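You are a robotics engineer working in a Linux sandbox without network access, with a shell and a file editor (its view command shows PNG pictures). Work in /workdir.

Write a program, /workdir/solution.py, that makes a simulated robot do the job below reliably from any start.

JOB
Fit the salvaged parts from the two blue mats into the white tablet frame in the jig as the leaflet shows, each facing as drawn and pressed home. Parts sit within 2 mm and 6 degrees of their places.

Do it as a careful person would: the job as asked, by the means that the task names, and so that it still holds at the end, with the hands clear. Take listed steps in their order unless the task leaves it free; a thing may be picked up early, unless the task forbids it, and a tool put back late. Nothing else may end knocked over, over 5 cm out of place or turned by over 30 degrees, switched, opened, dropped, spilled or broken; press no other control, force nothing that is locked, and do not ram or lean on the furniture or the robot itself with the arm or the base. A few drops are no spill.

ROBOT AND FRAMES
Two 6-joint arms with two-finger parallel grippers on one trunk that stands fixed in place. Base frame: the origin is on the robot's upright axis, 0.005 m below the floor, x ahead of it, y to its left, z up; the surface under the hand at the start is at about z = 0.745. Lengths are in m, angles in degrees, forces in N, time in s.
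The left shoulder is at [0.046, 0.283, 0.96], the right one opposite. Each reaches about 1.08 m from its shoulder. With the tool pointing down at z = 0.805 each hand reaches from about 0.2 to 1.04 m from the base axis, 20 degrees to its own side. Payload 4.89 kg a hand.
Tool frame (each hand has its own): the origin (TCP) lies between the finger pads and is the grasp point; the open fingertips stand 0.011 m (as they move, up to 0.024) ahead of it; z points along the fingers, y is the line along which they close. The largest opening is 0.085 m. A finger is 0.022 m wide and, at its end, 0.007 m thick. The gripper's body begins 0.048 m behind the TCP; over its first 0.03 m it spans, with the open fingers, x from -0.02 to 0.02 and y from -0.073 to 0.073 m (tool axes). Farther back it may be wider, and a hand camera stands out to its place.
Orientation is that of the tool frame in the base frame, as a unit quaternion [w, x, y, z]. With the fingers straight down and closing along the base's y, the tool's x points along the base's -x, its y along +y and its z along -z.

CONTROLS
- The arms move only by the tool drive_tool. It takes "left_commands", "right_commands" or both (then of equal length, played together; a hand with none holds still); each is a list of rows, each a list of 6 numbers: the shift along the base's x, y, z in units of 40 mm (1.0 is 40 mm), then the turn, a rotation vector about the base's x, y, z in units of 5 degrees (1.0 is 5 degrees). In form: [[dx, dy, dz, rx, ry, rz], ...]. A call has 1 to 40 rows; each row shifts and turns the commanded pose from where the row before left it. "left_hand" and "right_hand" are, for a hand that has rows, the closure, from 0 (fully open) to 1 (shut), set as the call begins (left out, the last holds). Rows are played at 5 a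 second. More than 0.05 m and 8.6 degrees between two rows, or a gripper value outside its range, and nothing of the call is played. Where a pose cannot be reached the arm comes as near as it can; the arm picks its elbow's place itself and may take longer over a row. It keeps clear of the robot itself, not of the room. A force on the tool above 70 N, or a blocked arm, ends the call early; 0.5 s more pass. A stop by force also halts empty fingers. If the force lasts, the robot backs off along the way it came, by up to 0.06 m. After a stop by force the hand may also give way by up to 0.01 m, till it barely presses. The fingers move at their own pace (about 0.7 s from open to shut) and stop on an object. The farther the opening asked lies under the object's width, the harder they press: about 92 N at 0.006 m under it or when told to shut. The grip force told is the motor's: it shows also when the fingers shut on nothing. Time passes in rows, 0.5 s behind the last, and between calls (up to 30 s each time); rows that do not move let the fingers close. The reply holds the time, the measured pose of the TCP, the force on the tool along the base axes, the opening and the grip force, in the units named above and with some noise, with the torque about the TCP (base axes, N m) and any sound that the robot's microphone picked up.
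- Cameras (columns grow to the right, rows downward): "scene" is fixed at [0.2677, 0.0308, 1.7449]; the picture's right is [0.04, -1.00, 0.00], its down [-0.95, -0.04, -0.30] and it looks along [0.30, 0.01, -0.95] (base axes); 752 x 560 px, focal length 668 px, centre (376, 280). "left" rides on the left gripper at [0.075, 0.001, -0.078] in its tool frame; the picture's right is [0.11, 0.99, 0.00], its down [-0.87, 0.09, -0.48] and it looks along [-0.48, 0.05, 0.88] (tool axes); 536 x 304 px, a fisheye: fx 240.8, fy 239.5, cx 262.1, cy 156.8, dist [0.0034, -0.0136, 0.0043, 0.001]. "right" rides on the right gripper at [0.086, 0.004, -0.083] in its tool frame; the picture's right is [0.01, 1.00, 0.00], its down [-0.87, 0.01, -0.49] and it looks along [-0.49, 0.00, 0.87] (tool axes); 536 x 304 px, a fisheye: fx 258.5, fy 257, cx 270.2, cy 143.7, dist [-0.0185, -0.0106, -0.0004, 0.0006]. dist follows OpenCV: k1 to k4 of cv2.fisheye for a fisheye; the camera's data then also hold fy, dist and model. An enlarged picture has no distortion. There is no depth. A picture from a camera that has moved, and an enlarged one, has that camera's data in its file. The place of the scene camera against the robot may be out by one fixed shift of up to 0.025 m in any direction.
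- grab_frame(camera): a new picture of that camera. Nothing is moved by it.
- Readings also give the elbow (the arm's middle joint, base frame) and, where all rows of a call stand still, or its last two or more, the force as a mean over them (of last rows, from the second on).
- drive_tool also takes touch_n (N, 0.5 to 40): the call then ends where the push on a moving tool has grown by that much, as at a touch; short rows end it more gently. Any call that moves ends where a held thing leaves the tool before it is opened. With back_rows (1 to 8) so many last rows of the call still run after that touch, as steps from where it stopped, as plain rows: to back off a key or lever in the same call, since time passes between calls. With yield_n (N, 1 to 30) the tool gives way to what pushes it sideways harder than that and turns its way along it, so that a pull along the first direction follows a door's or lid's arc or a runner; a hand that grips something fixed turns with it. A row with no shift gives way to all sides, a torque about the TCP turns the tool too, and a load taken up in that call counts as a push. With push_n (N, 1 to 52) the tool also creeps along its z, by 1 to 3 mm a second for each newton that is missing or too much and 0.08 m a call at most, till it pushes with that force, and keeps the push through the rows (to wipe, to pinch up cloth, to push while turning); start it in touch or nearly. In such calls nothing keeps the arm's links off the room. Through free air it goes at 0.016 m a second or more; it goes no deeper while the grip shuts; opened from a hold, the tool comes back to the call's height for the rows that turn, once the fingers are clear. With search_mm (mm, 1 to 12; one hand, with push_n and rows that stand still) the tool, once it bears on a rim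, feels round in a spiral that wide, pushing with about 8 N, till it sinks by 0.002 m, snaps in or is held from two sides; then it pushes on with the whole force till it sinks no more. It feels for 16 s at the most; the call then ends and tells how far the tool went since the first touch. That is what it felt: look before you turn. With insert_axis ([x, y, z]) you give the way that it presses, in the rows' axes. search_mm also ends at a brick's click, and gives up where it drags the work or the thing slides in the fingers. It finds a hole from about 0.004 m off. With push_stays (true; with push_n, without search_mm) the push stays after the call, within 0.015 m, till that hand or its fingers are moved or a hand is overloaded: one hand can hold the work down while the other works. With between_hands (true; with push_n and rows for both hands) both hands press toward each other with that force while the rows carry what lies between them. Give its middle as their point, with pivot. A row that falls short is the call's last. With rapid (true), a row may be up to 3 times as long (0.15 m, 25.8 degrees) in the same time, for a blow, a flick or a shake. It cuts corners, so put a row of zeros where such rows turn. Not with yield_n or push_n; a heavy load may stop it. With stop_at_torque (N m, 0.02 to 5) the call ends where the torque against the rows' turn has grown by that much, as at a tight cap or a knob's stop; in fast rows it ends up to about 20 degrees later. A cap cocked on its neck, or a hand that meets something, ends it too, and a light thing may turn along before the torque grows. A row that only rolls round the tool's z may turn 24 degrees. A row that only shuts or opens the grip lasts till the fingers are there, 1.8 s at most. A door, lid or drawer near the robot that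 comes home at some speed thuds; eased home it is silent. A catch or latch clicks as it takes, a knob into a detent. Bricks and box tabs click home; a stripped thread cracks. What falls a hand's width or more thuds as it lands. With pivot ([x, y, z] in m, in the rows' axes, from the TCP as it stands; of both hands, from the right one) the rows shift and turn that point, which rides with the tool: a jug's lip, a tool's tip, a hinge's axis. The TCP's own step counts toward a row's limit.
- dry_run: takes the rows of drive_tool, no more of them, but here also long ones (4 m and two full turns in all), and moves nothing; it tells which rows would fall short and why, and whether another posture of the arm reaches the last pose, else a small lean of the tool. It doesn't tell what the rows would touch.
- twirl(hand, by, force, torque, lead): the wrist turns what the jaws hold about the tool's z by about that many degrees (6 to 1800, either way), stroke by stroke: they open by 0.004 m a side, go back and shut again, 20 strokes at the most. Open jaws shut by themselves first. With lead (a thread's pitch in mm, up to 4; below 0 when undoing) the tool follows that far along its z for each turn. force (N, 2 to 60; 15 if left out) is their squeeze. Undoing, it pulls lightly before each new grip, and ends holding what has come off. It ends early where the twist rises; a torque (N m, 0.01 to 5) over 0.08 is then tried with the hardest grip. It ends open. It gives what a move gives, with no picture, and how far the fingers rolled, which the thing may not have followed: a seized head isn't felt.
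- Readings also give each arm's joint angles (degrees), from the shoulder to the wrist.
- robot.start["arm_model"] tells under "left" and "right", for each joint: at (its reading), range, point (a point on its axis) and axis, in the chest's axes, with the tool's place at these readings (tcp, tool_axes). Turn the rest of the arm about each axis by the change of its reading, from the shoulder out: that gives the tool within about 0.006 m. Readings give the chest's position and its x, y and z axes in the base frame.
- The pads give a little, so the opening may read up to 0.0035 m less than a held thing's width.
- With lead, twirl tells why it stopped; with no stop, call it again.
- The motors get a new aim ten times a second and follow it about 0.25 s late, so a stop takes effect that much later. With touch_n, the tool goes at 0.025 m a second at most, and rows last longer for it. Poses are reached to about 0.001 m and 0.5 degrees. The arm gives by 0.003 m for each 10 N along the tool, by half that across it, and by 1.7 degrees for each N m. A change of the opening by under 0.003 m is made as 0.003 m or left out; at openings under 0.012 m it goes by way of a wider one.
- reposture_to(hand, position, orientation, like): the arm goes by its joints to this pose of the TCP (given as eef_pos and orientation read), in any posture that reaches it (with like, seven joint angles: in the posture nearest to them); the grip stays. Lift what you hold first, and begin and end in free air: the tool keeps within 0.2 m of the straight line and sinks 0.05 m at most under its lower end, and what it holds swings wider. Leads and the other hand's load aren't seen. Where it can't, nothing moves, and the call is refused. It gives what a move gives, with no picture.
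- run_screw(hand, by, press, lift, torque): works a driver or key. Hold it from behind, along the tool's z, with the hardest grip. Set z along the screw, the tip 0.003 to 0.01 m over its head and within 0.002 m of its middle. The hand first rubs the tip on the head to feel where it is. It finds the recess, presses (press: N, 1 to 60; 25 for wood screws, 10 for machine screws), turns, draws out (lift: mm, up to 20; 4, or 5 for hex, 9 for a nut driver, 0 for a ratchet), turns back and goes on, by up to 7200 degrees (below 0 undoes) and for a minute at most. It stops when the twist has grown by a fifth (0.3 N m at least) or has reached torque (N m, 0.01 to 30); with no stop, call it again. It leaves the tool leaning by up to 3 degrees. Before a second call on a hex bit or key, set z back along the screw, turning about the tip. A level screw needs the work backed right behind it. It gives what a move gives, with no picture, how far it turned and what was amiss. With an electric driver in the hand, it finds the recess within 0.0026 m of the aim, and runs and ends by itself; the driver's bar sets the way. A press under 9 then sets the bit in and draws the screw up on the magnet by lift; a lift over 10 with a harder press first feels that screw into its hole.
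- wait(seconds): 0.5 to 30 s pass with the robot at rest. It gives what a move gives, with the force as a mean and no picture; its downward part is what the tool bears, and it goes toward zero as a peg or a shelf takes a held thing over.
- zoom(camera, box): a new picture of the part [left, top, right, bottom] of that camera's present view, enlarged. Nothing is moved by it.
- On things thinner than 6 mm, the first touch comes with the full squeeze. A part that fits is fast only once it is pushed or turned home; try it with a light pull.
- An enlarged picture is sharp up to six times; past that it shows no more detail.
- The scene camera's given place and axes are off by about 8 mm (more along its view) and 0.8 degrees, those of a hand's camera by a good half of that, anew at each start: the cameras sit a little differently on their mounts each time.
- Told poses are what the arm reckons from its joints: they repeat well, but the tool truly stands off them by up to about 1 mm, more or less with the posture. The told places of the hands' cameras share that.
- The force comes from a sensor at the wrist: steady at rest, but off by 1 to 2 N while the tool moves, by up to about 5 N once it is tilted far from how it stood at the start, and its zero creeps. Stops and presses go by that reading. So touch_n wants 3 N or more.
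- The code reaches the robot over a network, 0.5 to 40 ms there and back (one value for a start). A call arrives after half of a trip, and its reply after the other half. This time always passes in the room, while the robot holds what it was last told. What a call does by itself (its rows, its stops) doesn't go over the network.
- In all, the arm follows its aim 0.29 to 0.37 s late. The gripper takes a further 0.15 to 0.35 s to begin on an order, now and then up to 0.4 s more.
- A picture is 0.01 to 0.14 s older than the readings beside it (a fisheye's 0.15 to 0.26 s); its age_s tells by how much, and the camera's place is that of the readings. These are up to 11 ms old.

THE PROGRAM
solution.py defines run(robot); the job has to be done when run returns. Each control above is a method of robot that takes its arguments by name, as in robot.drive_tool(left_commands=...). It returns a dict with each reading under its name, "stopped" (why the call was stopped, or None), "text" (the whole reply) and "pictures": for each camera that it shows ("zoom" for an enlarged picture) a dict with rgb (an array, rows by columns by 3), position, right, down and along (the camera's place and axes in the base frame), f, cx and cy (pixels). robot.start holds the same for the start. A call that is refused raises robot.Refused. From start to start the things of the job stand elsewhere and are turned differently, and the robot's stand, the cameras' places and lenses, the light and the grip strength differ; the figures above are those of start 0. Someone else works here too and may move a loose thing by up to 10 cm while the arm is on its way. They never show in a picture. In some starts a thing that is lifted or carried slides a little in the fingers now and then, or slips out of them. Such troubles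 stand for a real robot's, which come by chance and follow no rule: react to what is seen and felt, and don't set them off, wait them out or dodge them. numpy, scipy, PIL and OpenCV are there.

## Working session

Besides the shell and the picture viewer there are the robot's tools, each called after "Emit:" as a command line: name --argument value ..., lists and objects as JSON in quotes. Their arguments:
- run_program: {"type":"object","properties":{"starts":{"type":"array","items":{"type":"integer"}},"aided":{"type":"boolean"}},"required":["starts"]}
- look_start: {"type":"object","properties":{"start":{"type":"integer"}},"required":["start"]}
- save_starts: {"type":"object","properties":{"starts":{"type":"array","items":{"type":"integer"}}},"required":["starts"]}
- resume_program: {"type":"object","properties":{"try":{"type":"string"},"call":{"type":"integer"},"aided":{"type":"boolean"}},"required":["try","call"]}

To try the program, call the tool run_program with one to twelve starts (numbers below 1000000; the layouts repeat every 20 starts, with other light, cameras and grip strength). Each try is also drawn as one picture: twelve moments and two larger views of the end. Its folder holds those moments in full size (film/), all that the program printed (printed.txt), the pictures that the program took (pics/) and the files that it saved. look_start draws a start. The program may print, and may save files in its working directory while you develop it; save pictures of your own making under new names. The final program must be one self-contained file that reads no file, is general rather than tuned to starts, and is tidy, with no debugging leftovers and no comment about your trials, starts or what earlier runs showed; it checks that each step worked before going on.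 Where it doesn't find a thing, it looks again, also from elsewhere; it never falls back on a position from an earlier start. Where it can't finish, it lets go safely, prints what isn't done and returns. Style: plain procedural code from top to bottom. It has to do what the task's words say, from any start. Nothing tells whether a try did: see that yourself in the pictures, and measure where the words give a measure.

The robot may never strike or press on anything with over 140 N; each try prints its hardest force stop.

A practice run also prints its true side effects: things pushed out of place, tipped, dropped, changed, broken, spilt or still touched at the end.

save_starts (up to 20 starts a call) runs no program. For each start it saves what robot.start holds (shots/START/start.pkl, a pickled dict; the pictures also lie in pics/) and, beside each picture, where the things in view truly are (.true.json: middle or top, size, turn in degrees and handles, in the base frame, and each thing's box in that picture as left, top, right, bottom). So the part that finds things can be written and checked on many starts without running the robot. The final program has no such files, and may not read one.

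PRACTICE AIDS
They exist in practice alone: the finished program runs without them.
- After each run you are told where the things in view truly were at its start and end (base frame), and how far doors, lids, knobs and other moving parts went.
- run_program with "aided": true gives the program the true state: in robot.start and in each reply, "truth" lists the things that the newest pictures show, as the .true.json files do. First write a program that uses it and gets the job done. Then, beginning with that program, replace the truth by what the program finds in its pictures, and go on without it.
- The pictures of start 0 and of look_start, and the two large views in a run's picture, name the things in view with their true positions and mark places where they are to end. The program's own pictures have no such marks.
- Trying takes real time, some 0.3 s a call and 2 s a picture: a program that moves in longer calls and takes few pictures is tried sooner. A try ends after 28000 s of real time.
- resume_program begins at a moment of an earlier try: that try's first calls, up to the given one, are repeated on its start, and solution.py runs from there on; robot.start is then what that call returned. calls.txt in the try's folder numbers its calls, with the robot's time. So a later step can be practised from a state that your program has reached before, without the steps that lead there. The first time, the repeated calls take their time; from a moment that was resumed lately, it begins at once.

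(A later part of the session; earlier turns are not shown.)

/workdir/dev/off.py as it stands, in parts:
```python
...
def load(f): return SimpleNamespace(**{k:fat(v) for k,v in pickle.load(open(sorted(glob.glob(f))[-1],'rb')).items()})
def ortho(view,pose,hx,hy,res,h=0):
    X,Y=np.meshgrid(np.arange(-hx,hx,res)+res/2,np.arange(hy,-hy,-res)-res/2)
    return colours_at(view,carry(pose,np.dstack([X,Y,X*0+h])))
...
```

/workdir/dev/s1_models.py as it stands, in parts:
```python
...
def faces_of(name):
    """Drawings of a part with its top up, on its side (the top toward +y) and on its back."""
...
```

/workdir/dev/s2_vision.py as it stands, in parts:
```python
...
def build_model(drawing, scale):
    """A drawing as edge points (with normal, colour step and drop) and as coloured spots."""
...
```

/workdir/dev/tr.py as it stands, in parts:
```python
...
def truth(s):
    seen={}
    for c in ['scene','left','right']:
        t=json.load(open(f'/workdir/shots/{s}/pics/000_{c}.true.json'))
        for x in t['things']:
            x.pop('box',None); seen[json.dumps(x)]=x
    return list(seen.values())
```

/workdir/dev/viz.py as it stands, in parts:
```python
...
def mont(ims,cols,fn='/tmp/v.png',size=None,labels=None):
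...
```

```bash
cd /workdir/dev && cat s5_task.py devtail.py
```

```text
# ---------------------------------------------------------------- fitting the parts

# The leaflet's steps: the part, its seat in the frame's drawing, the turn after which it looks the same,
# the grip (place along its x, turn of the hand, depth under its top) and whether it snaps in.
STEPS = [
    ("charging board", (82, -57, 0.7), 360, (0, 90, 4.0), True),
    ("main board", (-13, -57, 0.55), 360, (-52, 0, 4.6), True),
    ("square shield can", (-13, -57, 3.2), 90, (0, 0, 3.8), True),
    ("long shield can", (-51, -57, 3.2), 180, (0, 90, 3.9), True),
    ("flex link", (54, -57, 3.35), 180, (0, 90, 5.0), True),
    ("headphone jack", (-103, -61, 0), 360, (0, 0, 3.7), True),
    ("side key", (-120.55, 44.45, 0), 180, (0, 90, 3.7), True),
    ("camera module", (-99, 66, 0), 90, (0, 0, 4.2), True),
    ("aerial block", (-93, 30, 0), 180, (0, 0, 3.9), True),
    ("buzzer motor", (104, 38, 0), 90, (0, 0, 4.2), True),
    ("narrow board", (96, 68, 0.55), 360, (0, 90, 3.9), True),
    ("speaker", (-102, -16, 0), 180, (0, 0, 3.9), False),
    ("speaker", (104, -8, 0), 180, (0, 0, 3.9), False),
    ("battery", (-41, 20, 0), 360, (0, 90, 3.7), False),
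    ("battery", (41, 20, 0), 360, (0, 90, 3.7), False),
]
GIVE = np.array([0.37, 0.37, 0.43])


def seat_of(job, part):
    return job.frame @ part.seat


def topples(part):
    return part.model.size.min() < part.model.height


def choose_grip(job, part):
    """The hand and the grip that suit both the part's place and its seat, with the camera on the near side."""
    options = []
    for hand, flip, same in itertools.product(job.hands, (0, 180), range(0, 360, part.period)):
        pose, grip = nudged(part.pose, (0, 0, 0, same)), nudged(part.grip, (0, 0, 0, flip))
        start, end = ends = pose @ grip, seat_of(job, part) @ grip
        cost = (max(length(at[:2, 3] - hand.axis) for at in ends) / 100
                + 1000 * sum(abs(wrist_turn(hand, at)[1]) > 168 for at in ends)
                + 2 * max(0, -start[0, 0]) + (4 if part.seat[1, 3] > 40 else 1) * max(0, -end[0, 0]))
        options.append((cost, hand, pose, grip))
    _, hand, part.pose, grip = min(options, key=lambda option: option[0])
    return use_hand(job, hand), grip


def see_frame(job, hand, part, pose):
    """Measure the frame anew, for it lies loose in the jig; the part at this pose hides some of it."""
    hidden = [(part.model, pose)] + [(other.model, seat_of(job, other)) for other in job.parts if other.done]
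    view = without(look(hand, around(job.model, job.frame, 5), 600), hidden)
    frame, share = fit_pose([view], job.model, job.frame, (3, 3, 1, 1, 0.4, 0.4), (4, 2, 1.2, 0.8))
    note("frame", share, inverse(job.frame) @ frame)  #DEV
    if share < SURE:
        keep("frame", views=[view], frame=job.frame, scale=job.scale)  #DEV
        frame = sight_frame(view, job.model, job.frame, 110, 20)
        note("frame again", frame)  #DEV
    if frame is None:
        raise RuntimeError("the frame is not to be seen")
    job.frame = frame


def see_part(hand, part, guess, radius, turn):
    """Find the part in a close view; of its like-looking turns take that nearest to the guess."""
    view = look(hand, around(part.model, guess, radius + 6), 600)
    quality, pose = recognise(view, part.model, guess, radius, turn, (0, -4, 4))
    note("  see", quality, inverse(guess) @ pose)  #DEV
    keep("see " + part.name, views=[view], pose=pose, guess=guess, scale=_D.scale)  #DEV
    if quality < LIKELY:
        part.lost = True
        raise RuntimeError("the %s is not where it was" % part.name)
    turned = angles_of(inverse(guess) @ pose)[0]
    return view, nudged(pose, (0, 0, 0, wrapped(turned, part.period) - turned))


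def touch_top(hand, part, pose, turn):
    """Set the shut fingertips on the middle of the part; returns how much higher it is than the pose has it."""
    move(hand, level(nudged(pose, (0, 0, 0, turn)), part.model.height + tip_reach(0) + 6), 0)
    drive(hand, [STILL], 0)
    lower(hand, 12)
    return fingertips(hand)[2] - pose[2, 3] - part.model.height


def measure_part(hand, part, turn):
    """Find just where the part lies: from above, from the side and by touch."""
    guess = level(part.pose)
    point_camera(hand, guess[:3, 3], 175, angles_of(guess)[0] + turn, 20, WIDEST)
    above, part.pose = see_part(hand, part, guess, 14, 180)
    if length(turn_between(guess, part.pose)) > 20:
        raise RuntimeError("the %s has been turned" % part.name)
    move(hand, level(nudged(part.pose, (0, 0, 0, turn)), 40))
    aside, pose = see_part(hand, part, level(part.pose), 6, 4)
    part.pose = level(triangulate([above, aside], [part.pose, pose], part.model))
    note("seen", part.pose, "moved", inverse(guess) @ part.pose)  #DEV
    if topples(part):
        return 0
    higher = touch_top(hand, part, part.pose, turn)
    note("touched", higher)  #DEV
    rise(hand, 7)
    return higher


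def pick_up(job, hand, part, grip):
    """Grip the part by its edges and lift it; returns its pose in the hand."""
    turn, width = angles_of(grip)[0], abs(grip[:2, 1] @ part.model.size)
    higher = measure_part(hand, part, turn)
    goal = level(part.pose @ grip, higher + part.model.height - part.depth + tip_reach(width))
    move(hand, raised(goal, 8), width + 12)
    drive(hand, [STILL], width + 12)
    if lower(hand, hand_pose(hand)[2, 3] - goal[2, 3]):
        drive(hand, [STILL] * 3, push_n=8)
    held = inverse(hand_pose(hand)) @ raised(part.pose, higher / 2)
    drive(hand, [STILL], width - 3)
    note("grip", opening_of(hand) - width, read(hand, "grasp_force"), "depth", part.pose[2, 3] + higher + part.model.height - fingertips(hand)[2], read(hand, "force"), held)  #DEV
    if not holds(hand) or abs(opening_of(hand) - width) > 2:
        raise RuntimeError("the fingers missed the %s" % part.name)
    drive(hand, [row((0, 0, 3))] * 2)
    rise(hand, job.frame[2, 3] + 18 - part.pose[2, 3])
    if not holds(hand):
        raise RuntimeError("the %s slipped out" % part.name)
    return pose_of((held[0, 3], 0, held[2, 3]), -turn)


def check_hold(hand, part):
    if not holds(hand):
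        part.lost = True
        raise RuntimeError("the %s slipped out on the way" % part.name)


def see_held(hand, part, held):
    """How the part sits in the fingers now."""
    guess = hand_pose(hand) @ held
    view = look(hand, around(part.model, guess, 12), 600)
    freedom = (*np.abs(held[:2, :2].T) @ (2, 0.5), 0.1, 0.5, 0.3, 0.3)
    pose, share = fit_pose([view], part.model, guess, freedom)
    note("hover", share, inverse(guess) @ pose, "grip", read(hand, "grasp_force"))  #DEV
    keep("hover " + part.name, views=[view], pose=pose, guess=guess, scale=_D.scale, tool=hand_pose(hand))  #DEV
    if share < 0.5:
        quality, slid = recognise(view, part.model, guess, 8, 3)
        note("slid", quality, inverse(guess) @ slid)  #DEV
        pose = slid if quality > 0.65 else guess
    return inverse(hand_pose(hand)) @ pose


def rub(hand, direction, force):
    """Shift what the hand bears on to and fro, so that it finds its way in."""
    step = direction * (1, 1, 0)
    drive(hand, [STILL] * 2 + [row(step)] * 3 + [row(-step)] * 6 + [row(step)] * 3, push_n=force)


def press(hand, limit):
    """Push harder and harder till the part snaps in, steering against any sideways force; then ease off."""
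    steered = np.zeros(3)
    for force in (*range(8, limit, 6), limit, limit):
        if hand.snapped:
            break
        aside = np.rint(read(hand, "force") * GIVE * (1, 1, 0))
        drive(hand, [row(aside)] + [STILL] * 3, push_n=force)
        steered += aside
    note("pressed", read(hand, "force"), hand.snapped, steered)  #DEV
    drive(hand, [row((read(hand, "force") * GIVE * (0, 0, 1) - steered) / 5)] * 5)


def set_down(job, hand, part, held):
    """Carry the part over its seat, line it up by sight, lower it and let go."""
    for height, stride in ((24, 30), (8, 10)):
        move(hand, raised(seat_of(job, part), height) @ inverse(held), stride=stride)
        check_hold(hand, part)
        see_frame(job, hand, part, hand_pose(hand) @ held)
    if not topples(part):
        held = see_held(hand, part, held)
    part.pose = seat = seat_of(job, part)
    seat = mischief(part, seat)  #DEV
    move(hand, raised(seat, 7) @ inverse(held))
    lower(hand, min((hand_pose(hand) @ held)[2, 3] - 0.8, fingertips(hand)[2] - 1.2) - seat[2, 3])
    note("landed", inverse(part.pose) @ hand_pose(hand) @ held, "tips", fingertips(hand)[2] - seat[2, 3], read(hand, "force"), hand.snapped)  #DEV
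    if topples(part) and not hand.snapped:
        rub(hand, seat[:3, 1], 4)
        press(hand, 20)
    drive(hand, [STILL], opening_of(hand) + 4)
    rise(hand, 24)


def on_its_seat(job, hand, part):
    """Look from above whether the part lies between its seat's corners."""
    point_camera(hand, seat_of(job, part)[:3, 3], 175, 0, 20, WIDEST)
    see_frame(job, hand, part, seat_of(job, part))
    seat = raised(seat_of(job, part), 1)
    view, pose = see_part(hand, part, seat, 10, 180)
    ray = (pose - view.camera)[:3, 3]
    part.pose = pose_of(ray * (seat - pose)[2, 3] / ray[2]) @ pose
    offset = inverse(seat) @ part.pose
    note("released", offset)  #DEV
    return np.abs(offset[:2, 3]).max() < 1.2 and abs(angles_of(offset)[0]) < 5


def lies_flat(job, hand, part):
    """Look from two sides whether all of the part's corners are down."""
    views, poses = [], []
    for yaw in (45, -45):
        point_camera(hand, seat_of(job, part)[:3, 3], 175, yaw, 0, WIDEST)
        see_frame(job, hand, part, seat_of(job, part))
        view, pose = see_part(hand, part, seat_of(job, part), 5, 8)
        back = inverse(seat_of(job, part))
        view.camera, view.blockers = back @ view.camera, [(back @ box, *ends) for box, *ends in view.blockers]
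        views.append(view)
        poses.append(back @ pose)
    guess = triangulate(views, poses, part.model)
    offset, _ = fit_pose(views, part.model, guess, (2, 2, 2, 3, 5, 5), (1, 0.6, 0.4))
    note("flat", offset, carry(offset, part.model.corners)[:, 2])  #DEV
    return length(offset[:2, 3]) < 1.5 and carry(offset, part.model.corners)[:, 2].max() < 0.9


def press_home(job, hand, part):
    """Press the part in with the shut fingertips; tells whether it snapped in or, if it has no catch, lies flat."""
    for again in (False, True):
        if not on_its_seat(job, hand, part) or hand.snapped:
            break
        yaw = angles_of(part.pose)[0]
        higher = touch_top(hand, part, part.pose, wrapped(yaw + 90 * part.model.size.argmax(), 180) - yaw)
        note("top", higher + 1, hand.snapped)  #DEV
        if again:
            rub(hand, part.pose[:3, 0], 5)
            rub(hand, part.pose[:3, 1], 5)
        press(hand, 52)
        rise(hand, 40)
        if hand.snapped or not part.snaps and lies_flat(job, hand, part):
            return True
    return hand.snapped


def fit_part(job, part):
    """Bring the part to its seat and press it home, beginning anew when a step goes wrong."""
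    for yaw in (0, 0, 45, -45, 0, 45, -45):
        try:
            if part.lost:
                search(job, part, yaw)
            hand, grip = choose_grip(job, part)
            note("=====", part.name, hand.name, angles_of(part.pose @ grip)[0], angles_of(job.frame @ grip)[0])  #DEV
            hand.snapped = False
            set_down(job, hand, part, pick_up(job, hand, part, grip))
            if press_home(job, hand, part):
                part.done = True
                return
        except job.troubles as trouble:
            print("Trying again: %s." % trouble)
            note("ERR", trouble)  #DEV
            for hand in job.hands:
                let_go(hand)
    raise RuntimeError("the %s could not be fitted" % part.name)


def take_stock(job):
    """Measure the cameras and the frame, then find the mats and the parts on them."""
    left, right = job.hands
    frame, scale = spot_frame(use_hand(job, left))
    frame, scale = calibrate(left, frame, scale)
    job.mats = sorted(find_mats(left, frame), key=lambda mat: mat[:, 1].mean())
    job.frame, second_scale = calibrate(use_hand(job, right), frame, scale)
    scale = (scale + second_scale) / 2
    _D.scale = job.scale = scale  #DEV
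    job.model = build_model(DRAWINGS["frame"], scale)
    for name, seat, period, (along, turn, depth), snaps in STEPS:
        job.parts.append(SimpleNamespace(
            name=name, model=build_model(DRAWINGS[name], scale), seat=pose_of(np.multiply(seat, scale)), period=period,
            grip=pose_of((along * scale, 0, 0), turn), depth=depth, snaps=snaps, pose=None, lost=True, done=False))
    spot_parts(job)


def run(robot):
    job = SimpleNamespace(hands=[new_hand(robot, "left"), new_hand(robot, "right")], parts=[],
                          troubles=(RuntimeError, robot.Refused))
    try:
        take_stock(job)
        for part in job.parts:
            fit_part(job, part)
        print("All %d parts are fitted." % len(job.parts))
    except job.troubles as trouble:
        fitted = sum(part.done for part in job.parts)
        print("Stopped: %s. Not fitted: %s." % (trouble, ", ".join(step[0] for step in STEPS[fitted:])))
    for hand in job.hands:
        try:
            let_go(hand)
            park(hand)
        except job.troubles as trouble:
            print("The %s hand is not clear: %s." % (hand.name, trouble))


# ---- dev only
import pickle, time, traceback
np.set_printoptions(precision=2, suppress=True, linewidth=220)
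_D = SimpleNamespace(log=None, n=0, t=0.0, k=0)
def _f(a):
    if isinstance(a, np.ndarray) and a.shape == (4, 4):
        return "<%.2f %.2f %.2f | %.2f %.2f %.2f>" % (*a[:3, 3], *angles_of(a))
    if isinstance(a, (float, np.floating)):
        return "%.3f" % a
    if isinstance(a, (list, tuple)):
        return "[" + " ".join(_f(x) for x in a) + "]"
    return str(a)
def note(*a):
    s = "%d %.0f " % (_D.n, _D.t) + " ".join(_f(x) for x in a)
    if _D.log is None: print(s)
    else: _D.log.write(s + "\n"); _D.log.flush()
def keep(tag, **k):
    if _D.log is None: return
    def slim(v):
        if isinstance(v, SimpleNamespace) and hasattr(v, "image"):
            return SimpleNamespace(lens={**v.lens, "rgb": cv2.imencode(".png", v.lens["rgb"])[1]}, camera=v.camera, blockers=v.blockers,
                                   gain=v.image.mean(axis=(0, 1)) / v.lens["rgb"].mean(axis=(0, 1)))
        if isinstance(v, list): return [slim(x) for x in v]
        return v
    pickle.dump({a: slim(v) for a, v in k.items()}, open("k%04d_%s.pkl" % (_D.n, tag.replace(" ", "_")), "wb"))
class _R:
    def __init__(s, r): s.r = r; s.start = r.start; s.Refused = r.Refused
    def __getattr__(s, name):
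        def call(**k):
            _D.n += 1
            r = getattr(s.r, name)(**k)
            _D.t = r.get("time", _D.t)
            if name in ("drive_tool", "wait"):
                o = {a: v for a, v in k.items() if "commands" not in a}
                for h in ("left", "right"):
                    if h + "_commands" in k:
                        extra = [l for l in r["text"].split("\n") if l and not l.startswith(("left_", "right_", "time", "chest", "left joints", "right joints"))]
                        note("   .", h[0], len(k[h + "_commands"]), {a: round(v, 2) if isinstance(v, float) else v for a, v in o.items()} or "", np.array(r[h + "_eef_pos"]) * 1000, np.array(r[h + "_force"]),
                             "w %.1f g %.0f" % (r[h + "_gripper_width"] * 1000, r[h + "_grasp_force"]), " / ".join(extra)[:400])
            return r
        return call
_run = run
def run(robot):
    _D.log = open("log.txt", "w"); t = time.time()
    try: _run(_R(robot))
    except Exception: note(traceback.format_exc()); print(traceback.format_exc()[-600:])
    note("real", time.time() - t, "cpu", time.process_time())

if "mischief" not in globals():
    def mischief(part, seat): return seat
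```

```bash
cd /workdir/dev && cat x7.py off.py sm.py
```

```text
def tr(hand, part):
    key = {"charging board": "teal", "narrow board": "narrow", "square shield can": "square", "long shield can": "long"}.get(part.name, part.name.split()[0])
    ts = [t for t in hand.robot.grab_frame(camera=hand.name)["truth"] if key in t["name"] and "centre" in t]
    t = min(ts, key=lambda t: length(np.array(t["centre"]) * 1000 - hand_pose(hand)[:3, 3]))
    return t

def corner_grip(place, turn, lean):
    return pose_of(place, turn, lean) @ pose_of((11 if lean < 0 else -11, 0, 0))

def shift_part(job, hand, pose, model, grip, goal, ground=True, push=0):
    width = np.abs(grip[:2, 1]) @ model.size
    at = pose @ nudged(grip, (0, 0, tip_reach(width)))
    move(hand, raised(at, 30), width + 6)
    move(hand, raised(at, 12))
    lower(hand, hand_pose(hand)[2, 3] - at[2, 3] + 5 * ground)
    z = hand_pose(hand)[2, 3]
    if push: drive(hand, [STILL] * 3, push_n=push)
    drive(hand, [STILL], width - (3 if width > 12 else 1.7))
    note("  grip lean %.0f: dz %.1f rose %.1f w %.1f g %.0f" % (angles_of(grip)[1], z - at[2, 3], hand_pose(hand)[2, 3] - z, opening_of(hand) - width, read(hand, "grasp_force")), read(hand, "force"))
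    drive(hand, [row((0, 0, 3))] * 3)
    rise(hand, 20)
    if not holds(hand): raise RuntimeError("missed")
    end = goal @ inverse(pose) @ at
    move(hand, raised(end, 30), stride=20)
    move(hand, raised(end, 16))
    lower(hand, 22)
    note("  down dz %.1f" % (hand_pose(hand)[2, 3] - end[2, 3]), "corner", min(carry(inverse(job.frame) @ hand_pose(hand), (x, 0, -tip_reach(width)))[2] for x in (-11, 11)), read(hand, "wrist_torque"), read(hand, "joint angles"), holds(hand))
    drive(hand, [STILL], width + 6)
    rise(hand, 35)

def peek(job, hand, part, faces, face, guess, tag):
    point_camera(hand, guess[:3, 3], 175, 0, 20, WIDEST)
    a = look(hand, around(faces[face], guess, 30), 600)
    found = [recognise(a, m, guess, 25) for m in faces]
    p1 = found[face][1]
    t = tr(hand, part)
    move(hand, pose_of(p1[:3, 3] + (0, 0, 45)))
    b = look(hand, around(faces[face], p1, 25), 600)
    q2, p2 = recognise(b, faces[face], level(p1), 6, 4)
    pose = level(triangulate([a, b], [p1, p2], faces[face]))
    note(tag, "tilt", t["tilt"], [q for q, _ in found], q2, "err", (pose[:3, 3] + (0, 0, faces[face].height / 2) - np.array(t["centre"]) * 1000), "from guess", inverse(guess) @ pose)
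    keep(tag + " " + part.name, views=[a, b], pose=pose, truth=t, scale=job.scale, frame=job.frame)
    turned = angles_of(inverse(guess) @ pose)[0]
    if face: pose = nudged(pose, (0, 0, 0, wrapped(turned, 90 if part.period == 90 and face == BACK else 180) - turned))
    if length(pose[:2, 3] - np.array(t["centre"][:2]) * 1000) > 2: pose[:2, 3] = np.array(t["centre"][:2]) * 1000
    pose[2, 3] = job.frame[2, 3]
    return pose, t["tilt"]

def run(robot):
    job = SimpleNamespace(hands=[new_hand(robot, "left"), new_hand(robot, "right")], parts=[], troubles=(RuntimeError, robot.Refused))
    take_stock(job)
    for i in (0, 2, 4, 5, 6, 7, 8, 9, 10, 11, 3):
        part = job.parts[i]
        faces = [build_model(d, job.scale) for d in faces_of(part.name)]
        hand, grip = choose_grip(job, part)
        note("=====", part.name, hand.name)
        side = np.sign(hand.axis[1])
        place = carry(job.frame, (0, 15, 0))
        bay = pose_of(place, wrist_turn(hand, pose_of(place + (0, 250 * side, 0)))[0] + 90 + 90 * side)
        try:
            higher = measure_part(hand, part, wrapped(angles_of(part.pose @ grip)[0], 180) - angles_of(part.pose)[0])
            home = nudged(raised(part.pose, higher), (0, 0, 0, 90 * part.model.size.argmax()))
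            if home[0, 1] > 0: home = nudged(home, (0, 0, 0, 180))
            m = faces[BACK]
            shift_part(job, hand, home, m, pose_of((0, 0, m.height - part.depth), -90), bay, False)
            pose, tilt = bay, 0
            for k in range(5):
                flat = tilt < 45 or tilt > 135
                m = faces[BACK if flat else SIDE]
                w = m.size[1] / 2
                grip, turn = (corner_grip((0, w + 1.6 * (m.height - 3.2), 0), -90, -32), 97) if flat else (corner_grip((0, 0.7 - w, 0), -90, 0), 65)
                shift_part(job, hand, pose, m, grip, bay @ pose_of(roll=turn) @ pose_of((0, w, 0)))
                point_camera(hand, bay[:3, 3], 175, 0, 20, WIDEST)
                tilt = tr(hand, part)["tilt"]
                face = int(round(tilt / 90))
                pose, tilt = peek(job, hand, part, faces, face, bay, "face%d" % face)
                if face == TOP:
                    pose = nudged(pose, (0, 0, 0, 90 * part.model.size.argmax()))
                    if pose[:3, 0] @ bay[:3, 0] < 0: pose = nudged(pose, (0, 0, 0, 180))
                    if k: break
            m = faces[BACK if face != SIDE else SIDE]
            shift_part(job, hand, pose, m, pose_of((0, 0, 0), -90), bay)
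            shift_part(job, hand, bay, m, corner_grip((0, 0, 0), 90 + 90 * side, 25), bay)
            shift_part(job, hand, bay, m, corner_grip((0, 0, 0), -90, 25), home)
        except RuntimeError as e:
            note("ERR", e)
            let_go(hand)
            job.frame = nudged(job.frame, (0, 0, 0))
            t = tr(hand, part)
            c = np.array(t["centre"]) * 1000
            if length(c[:2] - place[:2]) < 30:
                move(hand, pose_of((c[0] + 30, c[1], job.frame[2, 3] + 50), 90), 0); lower(hand, 35)
                drive(hand, [row((-4, 0, 0))] * 16); rise(hand, 40)
    for hand in job.hands: park(hand)
import os,glob,pickle,time,sys
exec(open('/workdir/dev/s1_models.py').read()+open('/workdir/dev/s2_vision.py').read()+open('/workdir/dev/s3_robot.py').read()+''.join(open(f).read() for f in sorted(glob.glob('/workdir/dev/s[4-9]_*.py')))+'\ndef run(r):pass\n'+open('/workdir/dev/devtail.py').read())
from viz import mont
from tr import truth
NM=['battery','battery','speaker','speaker','main board','charging board','long shield can','square shield can','flex link','headphone jack','aerial block','camera module','buzzer motor','narrow board','side key']
def fat(v):
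    if isinstance(v,SimpleNamespace) and hasattr(v,'gain') and hasattr(v,'lens'):
        v.lens['rgb']=cv2.imdecode(v.lens['rgb'],1);v.image=cv2.GaussianBlur((v.lens['rgb']*v.gain).astype(np.float32),(0,0),0.6)
    if isinstance(v,list): return [fat(x) for x in v]
    return v
def load(f): return SimpleNamespace(**{k:fat(v) for k,v in pickle.load(open(sorted(glob.glob(f))[-1],'rb')).items()})
def ortho(view,pose,hx,hy,res,h=0):
    X,Y=np.meshgrid(np.arange(-hx,hx,res)+res/2,np.arange(hy,-hy,-res)-res/2)
    return colours_at(view,carry(pose,np.dstack([X,Y,X*0+h])))
def overlay(view,things,centre=None,half=30,size=300):
    im=np.clip(view.image,0,255).astype(np.uint8)
    c=things[0][1][:3,3] if centre is None else centre
    p=to_pixels(view.lens,view.camera,c);r=half/pixel_size(view,c);k=size/2/r
    A=np.array([[k,0,size/2-k*p[0]],[0,k,size/2-k*p[1]]])
    im=cv2.warpAffine(im,A,(size,size),flags=cv2.INTER_CUBIC)
    for (m,pose),col in zip(things,[(255,0,0),(0,255,0),(255,255,0),(255,0,255)]*9):
        for q in to_pixels(view.lens,view.camera,carry(pose,m.points[clean_edges(view,m,pose)[0]][::2]))@A[:,:2].T+A[:,2]:
            if 0<=q[0]<size-1 and 0<=q[1]<size-1: im[int(round(q[1])),int(round(q[0]))]=col
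    return im
import sys,re,glob
for d in sys.argv[1:]:
    print(d); line=''
    for l in open(d+'/log.txt'):
        w=l.split()
        if len(w)<3: continue
        k=w[2]
        P=lambda i=0:[float(x) for x in re.findall(r'<([^>]*)>',l)[i].replace('|','').split()]
        V=lambda i=0:[float(x) for x in re.findall(r'\[([^\]]*)\]',l)[i].split()]
        if k=='.':
            if 'heard' in l: line+='*'+re.search(r'heard: *(\w+)',l).group(1)+'* '
            continue
        if k=='=====': print(line); line=w[0].rjust(4)+' '+w[3][:6].ljust(6)+' '
        elif k=='spot' and float(l.split('<')[0].split()[-1])<0.6: line+='spot:%s %s '%(w[3],l.split('<')[0].split()[-1])
        elif k=='see' and float(w[3])<0.68: line+='q%.2f '%float(w[3])
        elif k=='frame' and w[3]!='again' and (float(w[3])<0.85 or max(map(abs,P()[:3]))>2): line+='F%.2f(%.1f,%.1f,%.1f) '%(float(w[3]),*P()[:3])
        elif k=='search': line+='S%s '%l.split('<')[0].split()[-1][:4]
        elif k=='touched': line+='t%.1f '%float(w[3])
        elif k=='grip': line+='g%.0f/%.1f '%(float(w[4]),float(w[6]))
        elif k in('hover','slid'): p=P(); line+='%s%.1f(%.1f,%.1f) '%(k[0],float(w[3]),p[0],p[1])
        elif k=='landed': line+='L%.1f '%P()[2]
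        elif k=='released': p=P(); line+='R[%.1f %.1f %.1f] '%(p[0],p[1],p[3])
        elif k=='top': line+='T%.1f '%float(w[3])
        elif k=='pressed': line+='P%.0f '%V()[2]
        elif k=='flat': line+='flat%.1f/%.1f '%(P()[2],max(V()))
        elif k in('NO','ERR','Traceback','real'): line+=' '.join(w[(k!='real')+1:])+' '
    print(line)
```

```bash
cd /workdir/dev; cat sm7.py tr.py viz.py show.sh
```

```text
import sys,re
for d in sys.argv[1:]:
    print(d); line=''
    for l in open(d+'/log.txt'):
        w=l.split()
        if len(w)<3: continue
        k=w[2]
        if k=='=====': print(line); line=w[0].rjust(4)+' '+w[3][:6].ljust(6)+' '+w[-1][0]+' '
        elif k=='grip': line+='G%s%s/%s/%s '%(w[4],w[6],w[8],w[12])
        elif k=='down': line+='D%s/%.1f '%(w[4],float(w[6]))
        elif k.startswith('face'): line+='[%s] '%w[4]
        elif k in('ERR','Traceback','real'): line+=' '.join(w[2:])[:90]+' '
    print(line)
import json,pickle
def truth(s):
    seen={}
    for c in ['scene','left','right']:
        t=json.load(open(f'/workdir/shots/{s}/pics/000_{c}.true.json'))
        for x in t['things']:
            x.pop('box',None); seen[json.dumps(x)]=x
    return list(seen.values())
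import cv2,numpy as np,pickle
def mont(ims,cols,fn='/tmp/v.png',size=None,labels=None):
    out=[]
    for i,im in enumerate(ims):
        im=np.clip(im,0,255).astype(np.uint8)
        if im.ndim==2: im=np.dstack([im]*3)
        if size: 
            k=min(size[0]/im.shape[1],size[1]/im.shape[0]); im=cv2.resize(im,None,fx=k,fy=k,interpolation=cv2.INTER_AREA if k<1 else cv2.INTER_CUBIC)
        im=np.ascontiguousarray(im)
        if labels: cv2.putText(im,str(labels[i]),(2,12),0,0.42,(255,255,0),1)
        out.append(im)
    H=max(i.shape[0] for i in out);W=max(i.shape[1] for i in out)
    rows=(len(out)+cols-1)//cols
    M=np.zeros((rows*H,cols*W,3),np.uint8)
    for i,im in enumerate(out): M[i//cols*H:i//cols*H+im.shape[0],i%cols*W:i%cols*W+im.shape[1]]=im
    cv2.imwrite(fn,M[...,::-1])
#!/bin/bash
awk -v a=$2 -v b=$3 '$1>=a && $1<=b' /workdir/runs/$1/log.txt | sed -e 's/(.* hand): the force on the tool changed by as much as was asked.*/TOUCH/' -e 's/  */ /g' -e "s/'//g" | cut -c1-${4:-200}
```

```bash
cd /workdir/runs && for d in 021_start*; do echo $d; grep -E "=====| face[0-9]" $d/log.txt | cut -d' ' -f3- | sed -e 's/from guess.*//' | awk '{printf "%s\n",$0}' | cut -c1-110; done | head -150
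```

```text
021_start14
===== charging board right
face0 tilt 1 [0.845 0.033 0.773] 0.878 err [0.33 0.21 1.6 ] 
face0 tilt 1 [0.847 0.037 0.764] 0.878 err [0.44 0.26 0.43] 
===== square shield can right
face0 tilt 1 [0.913 0.755 0.913] 0.647 err [0.5  0.49 0.98] 
face1 tilt 89 [0.327 0.936 0.327] 0.687 err [ 1.57 -0.46 -8.38] 
face2 tilt 179 [0.982 0.834 0.982] 0.880 err [0.56 0.1  1.08] 
face1 tilt 91 [0.326 0.963 0.326] 0.731 err [-0.81 -0.39  1.7 ] 
face0 tilt 1 [0.943 0.809 0.943] 0.697 err [-0.17  0.07  2.23] 
===== flex link right
face0 tilt 1 [0.888 0.569 0.600] 0.909 err [0.72 0.17 0.62] 
===== headphone jack right
face2 tilt 179 [0.206 0.962 0.964] 0.894 err [0.19 0.14 0.7 ] 
face0 tilt 1 [0.935 0.408 0.773] 0.919 err [ 0.18 -0.37  0.1 ] 
===== side key left
===== camera module right
face1 tilt 89 [0.248 0.959 0.435] 0.944 err [ 0.01 -0.35  1.15] 
face2 tilt 179 [0.156 0.966 0.959] 0.703 err [0.3  0.14 1.08] 
face0 tilt 1 [0.955 0.455 0.667] 0.677 err [ 0.31 -0.41  1.11] 
===== aerial block right
face2 tilt 179 [0.175 0.276 0.950] 0.979 err [-0.25  0.22  0.43] 
face1 tilt 90 [0.087 0.935 0.241] 0.881 err [-0.13 -0.21  0.37] 
face0 tilt 1 [0.948 0.721 0.943] 0.960 err [ 0.87  0.32 -0.03] 
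===== buzzer motor right
face1 tilt 90 [0.108 0.820 0.102] 0.712 err [-0.05  1.27  2.46] 
face2 tilt 179 [0.300 0.336 0.938] 0.761 err [ 0.25  0.03 -0.83] 
face1 tilt 90 [0.117 0.821 0.092] 0.805 err [-0.26  0.25 -0.69] 
face0 tilt 1 [0.924 0.522 0.750] 0.782 err [-0.59 -0.56  1.3 ] 
===== narrow board right
face1 tilt 90 [0.133 0.605 0.227] 0.632 err [-0.22  0.09  1.16] 
face2 tilt 179 [0.455 0.739 0.809] 0.689 err [ 0.12 -0.44 -1.21] 
face2 tilt 179 [0.409 0.702 0.795] 0.663 err [ 0.97  0.16 -1.08] 
face2 tilt 179 [0.406 0.700 0.797] 0.691 err [ 0.51 -0.44  0.28] 
face1 tilt 90 [0.153 0.762 0.210] 0.602 err [-1.26 -0.58  1.77] 
===== speaker left
face1 tilt 90 [0.185 0.984 0.504] 0.954 err [-0.38 -0.07 -0.75] 
face2 tilt 179 [0.968 0.470 0.953] 0.945 err [ 0.81 -0.06 -0.68] 
face1 tilt 90 [0.173 0.984 0.509] 0.967 err [ 0.29 -0.29 -0.91] 
face0 tilt 1 [0.967 0.464 0.952] 0.969 err [ 0.38  0.33 -0.54] 
===== long shield can right
021_start3
===== charging board left
face0 tilt 0 [0.810 0.147 0.727] 0.875 err [ 0.41 -0.77  0.91] 
face0 tilt 0 [0.825 0.113 0.744] 0.865 err [-0.26 -0.09  0.64] 
===== square shield can right
face0 tilt 0 [0.891 0.478 0.891] 0.740 err [-0.11 -0.59  1.26] 
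face1 tilt 90 [0.333 0.977 0.333] 0.809 err [-0.34 -0.04  1.82] 
face2 tilt 180 [0.965 0.471 0.965] 0.854 err [ 0.38 -0.6   0.14] 
face0 tilt 0 [0.750 0.489 0.750] 0.706 err [ 0.98 -0.5  -0.72] 
===== flex link right
face0 tilt 0 [0.909 0.238 0.448] 0.902 err [ 0.75 -0.09  0.03] 
face2 tilt 180 [0.612 0.114 0.611] 0.587 err [ 0.69 -0.4   0.05] 
face0 tilt 0 [0.939 0.613 0.670] 0.897 err [ 0.39 -0.05  0.11] 
===== headphone jack right
face0 tilt 0 [0.850 0.601 0.843] 0.867 err [ 0.86 -0.64  0.95] 
face1 tilt 90 [0.271 0.980 0.500] 0.741 err [ 0.54 -0.8   0.69] 
face2 tilt 163 [0.275 0.583 0.765] 0.852 err [ 1.11 -0.18 -2.35] 
face0 tilt 0 [0.900 0.608 0.745] 0.866 err [0.91 0.16 0.42] 
===== side key left
face0 tilt 0 [0.742 0.863 0.753] 0.522 err [-17.28 -25.01   1.88] 
===== camera module right
face2 tilt 180 [0.272 0.684 0.958] 0.725 err [ 0.45 -0.5   1.26] 
===== aerial block right
===== buzzer motor right
face1 tilt 90 [0.032 0.570 0.136] 0.730 err [ 0.79  0.36 -0.37] 
face2 tilt 180 [0.267 0.851 0.916] 0.745 err [ 0.83 -0.53 -0.71] 
face0 tilt 0 [0.925 0.551 0.741] 0.782 err [ 1.19 -0.96 -1.03] 
===== narrow board right
face0 tilt 0 [0.816 0.735 0.756] 0.926 err [ 0.61 -0.84  0.39] 
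face0 tilt 0 [0.798 0.683 0.741] 0.893 err [ 1.23 -0.36  0.66] 
===== speaker left
===== long shield can right
face1 tilt 90 [0.383 0.981 0.383] 0.755 err [ 0.09 -0.11  0.81] 
face2 tilt 180 [0.969 0.467 0.969] 0.900 err [ 0.94 -0.96  0.48] 
face1 tilt 90 [0.384 0.977 0.384] 0.731 err [-0.36 -0.38  1.89] 
face0 tilt 0 [0.927 0.434 0.927] 0.773 err [ 0.08 -0.59  1.04] 
021_start9
===== charging board left
face0 tilt 0 [0.807 0.314 0.761] 0.855 err [ 0.1   0.4  -0.02] 
===== square shield can right
===== flex link right
face1 tilt 90 [0.068 0.531 0.397] 0.441 err [0.03 0.05 0.34] 
face2 tilt 180 [0.489 0.260 0.568] 0.712 err [-0.24  0.34 -0.05] 
face1 tilt 90 [0.069 0.505 0.398] 0.483 err [-0.3   0.51  1.32] 
face0 tilt 0 [0.910 0.396 0.541] 0.952 err [ 0.04  0.56 -0.47] 
===== headphone jack left
face2 tilt 180 [0.273 0.837 0.987] 0.826 err [-0.32  0.28 -0.2 ] 
face0 tilt 0 [0.915 0.672 0.861] 0.850 err [-0.59  0.12  0.4 ] 
===== side key left
face1 tilt 90 [0.825 0.787 0.798] 0.761 err [-0.6   0.58 -1.  ] 
face0 tilt 0 [0.886 0.561 0.917] 0.882 err [-0.94 -0.41  0.24] 
===== camera module right
face2 tilt 180 [0.188 0.980 0.976] 0.689 err [ 0.27  0.04 -0.24] 
face0 tilt 0 [0.944 0.585 0.728] 0.821 err [ 0.34 -0.37 -0.1 ] 
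===== aerial block right
===== buzzer motor right
face1 tilt 90 [0.031 0.806 0.160] 0.769 err [-0.32 -0.09 -0.95] 
face2 tilt 180 [0.261 0.384 0.958] 0.716 err [-0.49 -0.44 -0.54] 
face1 tilt 90 [0.038 0.726 0.159] 0.766 err [ 0.45  0.16 -1.59] 
face0 tilt 0 [0.937 0.727 0.755] 0.711 err [ 0.05 -0.1  -0.47] 
===== narrow board right
face2 tilt 180 [0.380 0.471 0.794] 0.565 err [ 0.66 -0.37 -1.27] 
face2 tilt 180 [0.386 0.532 0.808] 0.622 err [ 0.51 -0.28 -1.61] 
face1 tilt 90 [0.076 0.467 0.408] 0.247 err [  3.19 -21.12  -8.6 ] 
===== speaker left
face1 tilt 90 [0.151 0.980 0.357] 0.903 err [-0.1  -0.11 -0.42] 
face2 tilt 180 [0.966 0.523 0.952] 0.761 err [-0.39  0.46 -4.36] 
face1 tilt 90 [0.103 0.979 0.424] 0.913 err [-1.06  0.26  1.25] 
face0 tilt 0 [0.965 0.541 0.953] 0.921 err [-0.57  0.   -0.04] 
===== long shield can right
face0 tilt 0 [0.980 0.441 0.980] 0.711 err [-0.64  0.01  0.97] 
```

View /workdir/start0/pics/000_scene.png

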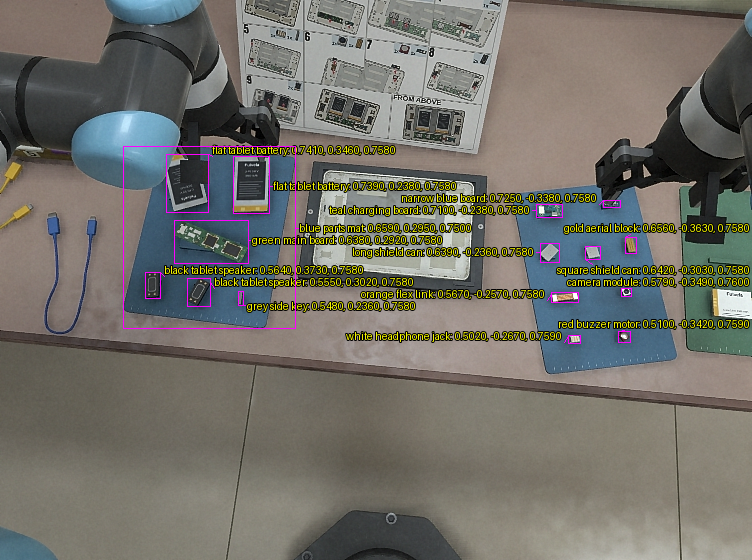

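```bash
cd /workdir/dev && cat > /tmp/a.py <<'E'
from off import *
import json
print(sorted(map(int,os.listdir('/workdir/shots'))))
for s in (0,2,5):
    for t in truth(s):
        if any(k in t['name'] for k in ('leaflet','jig','frame','mat','guide','card')): print(s,{k:v for k,v in t.items() if k not in('handles',)})
ti=[(t.get('tilt'),t['name']) for s in map(int,os.listdir('/workdir/shots')) for t in truth(s) if t.get('tilt',0)>10]
from collections import Counter
print(Counter(n for _,n in ti))
ims=[];lb=[]
for pat in ('face0_square*','face0_long*','face?_side*','face2_flex*','face2_narrow*','face1_narrow*','face1_flex*'):
    for f in sorted(glob.glob('../runs/021_*/k*'+pat))[:3]:
        d=load(f); n=f.split('_face')[1][2:-4].replace('_',' '); fc=int(f.split('_face')[1][0])
        m=build_model(faces_of(n)[fc],d.scale)
        ims.append(ortho(d.views[0],d.pose,22*d.scale,14*d.scale,0.14*d.scale,m.height)); lb.append(f[12:32])
mont(ims,5,labels=lb)
E
PYTHONPATH=. python3 /tmp/a.py
```

```text
Traceback (most recent call last):
  File "/tmp/a.py", line 1, in <module>
    from off import *
  File "/workdir/dev/off.py", line 2, in <module>
    exec(open('/workdir/dev/s1_models.py').read()+open('/workdir/dev/s2_vision.py').read()+open('/workdir/dev/s3_robot.py').read()+''.join(open(f).read() for f in sorted(glob.glob('/workdir/dev/s[4-9]_*.py')))+'\ndef run(r):pass\n'+open('/workdir/dev/devtail.py').read())
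    ~~~~^^^^^^^^^^^^^^^^^^^^^^^^^^^^^^^^^^^^^^^^^^^^^^^^^^^^^^^^^^^^^^^^^^^^^^^^^^^^^^^^^^^^^^^^^^^^^^^^^^^^^^^^^^^^^^^^^^^^^^^^^^^^^^^^^^^^^^^^^^^^^^^^^^^^^^^^^^^^^^^^^^^^^^^^^^^^^^^^^^^^^^^^^^^^^^^^^^^^^^^^^^^^^^^^^^^^^^^^^^^^^^^^^^^^^^^^^^^^^^^^^^^^^^^^^^^^^^^^^^^^^^^
  File "<string>", line 8, in <module>
ModuleNotFoundError: No module named 'cv2'
```

View /tmp/v.png

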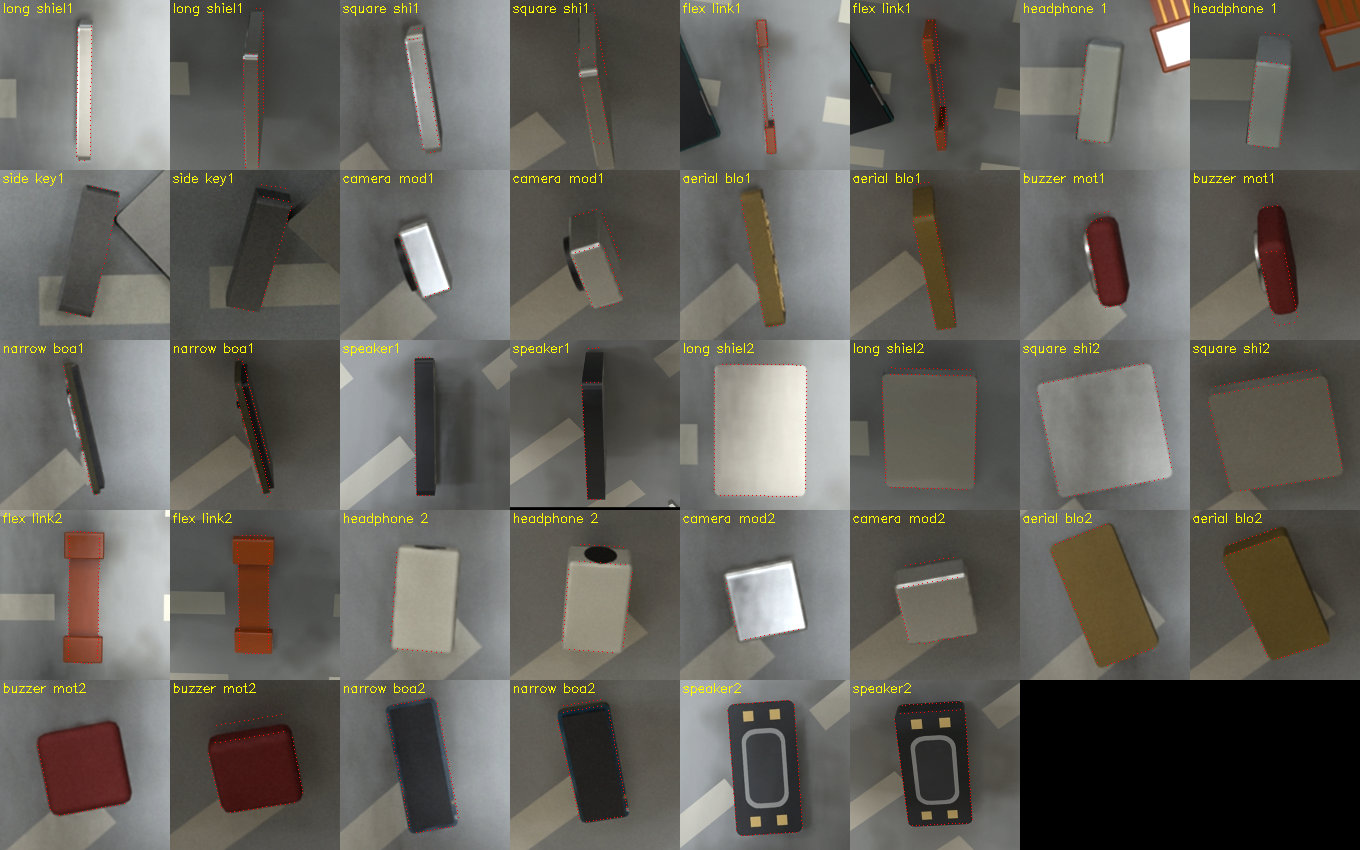

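```bash
cd /workdir/dev && cp /tmp/a.py a.py && python3 a.py
```

```text
[0, 1, 2, 3, 4, 5, 6, 7, 8, 9, 10, 11, 12, 13, 14, 15, 16, 17, 18, 19]
0 {'name': 'blue parts mat', 'centre': [0.659, 0.295, 0.75], 'size': [0.222, 0.291, 0.011], 'yaw': -95.0, 'tilt': 0, 'foot_top_z': [0.745, 0.756]}
2 {'name': 'green parts mat', 'centre': [0.615, -0.54, 0.739], 'size': [0.13, 0.281, 0.01], 'yaw': -79.0, 'tilt': 0, 'foot_top_z': [0.734, 0.744]}
5 {'name': 'green parts mat', 'centre': [0.511, -0.483, 0.747], 'size': [0.137, 0.269, 0.011], 'yaw': -64.0, 'tilt': 0, 'foot_top_z': [0.742, 0.753]}
Counter()
```

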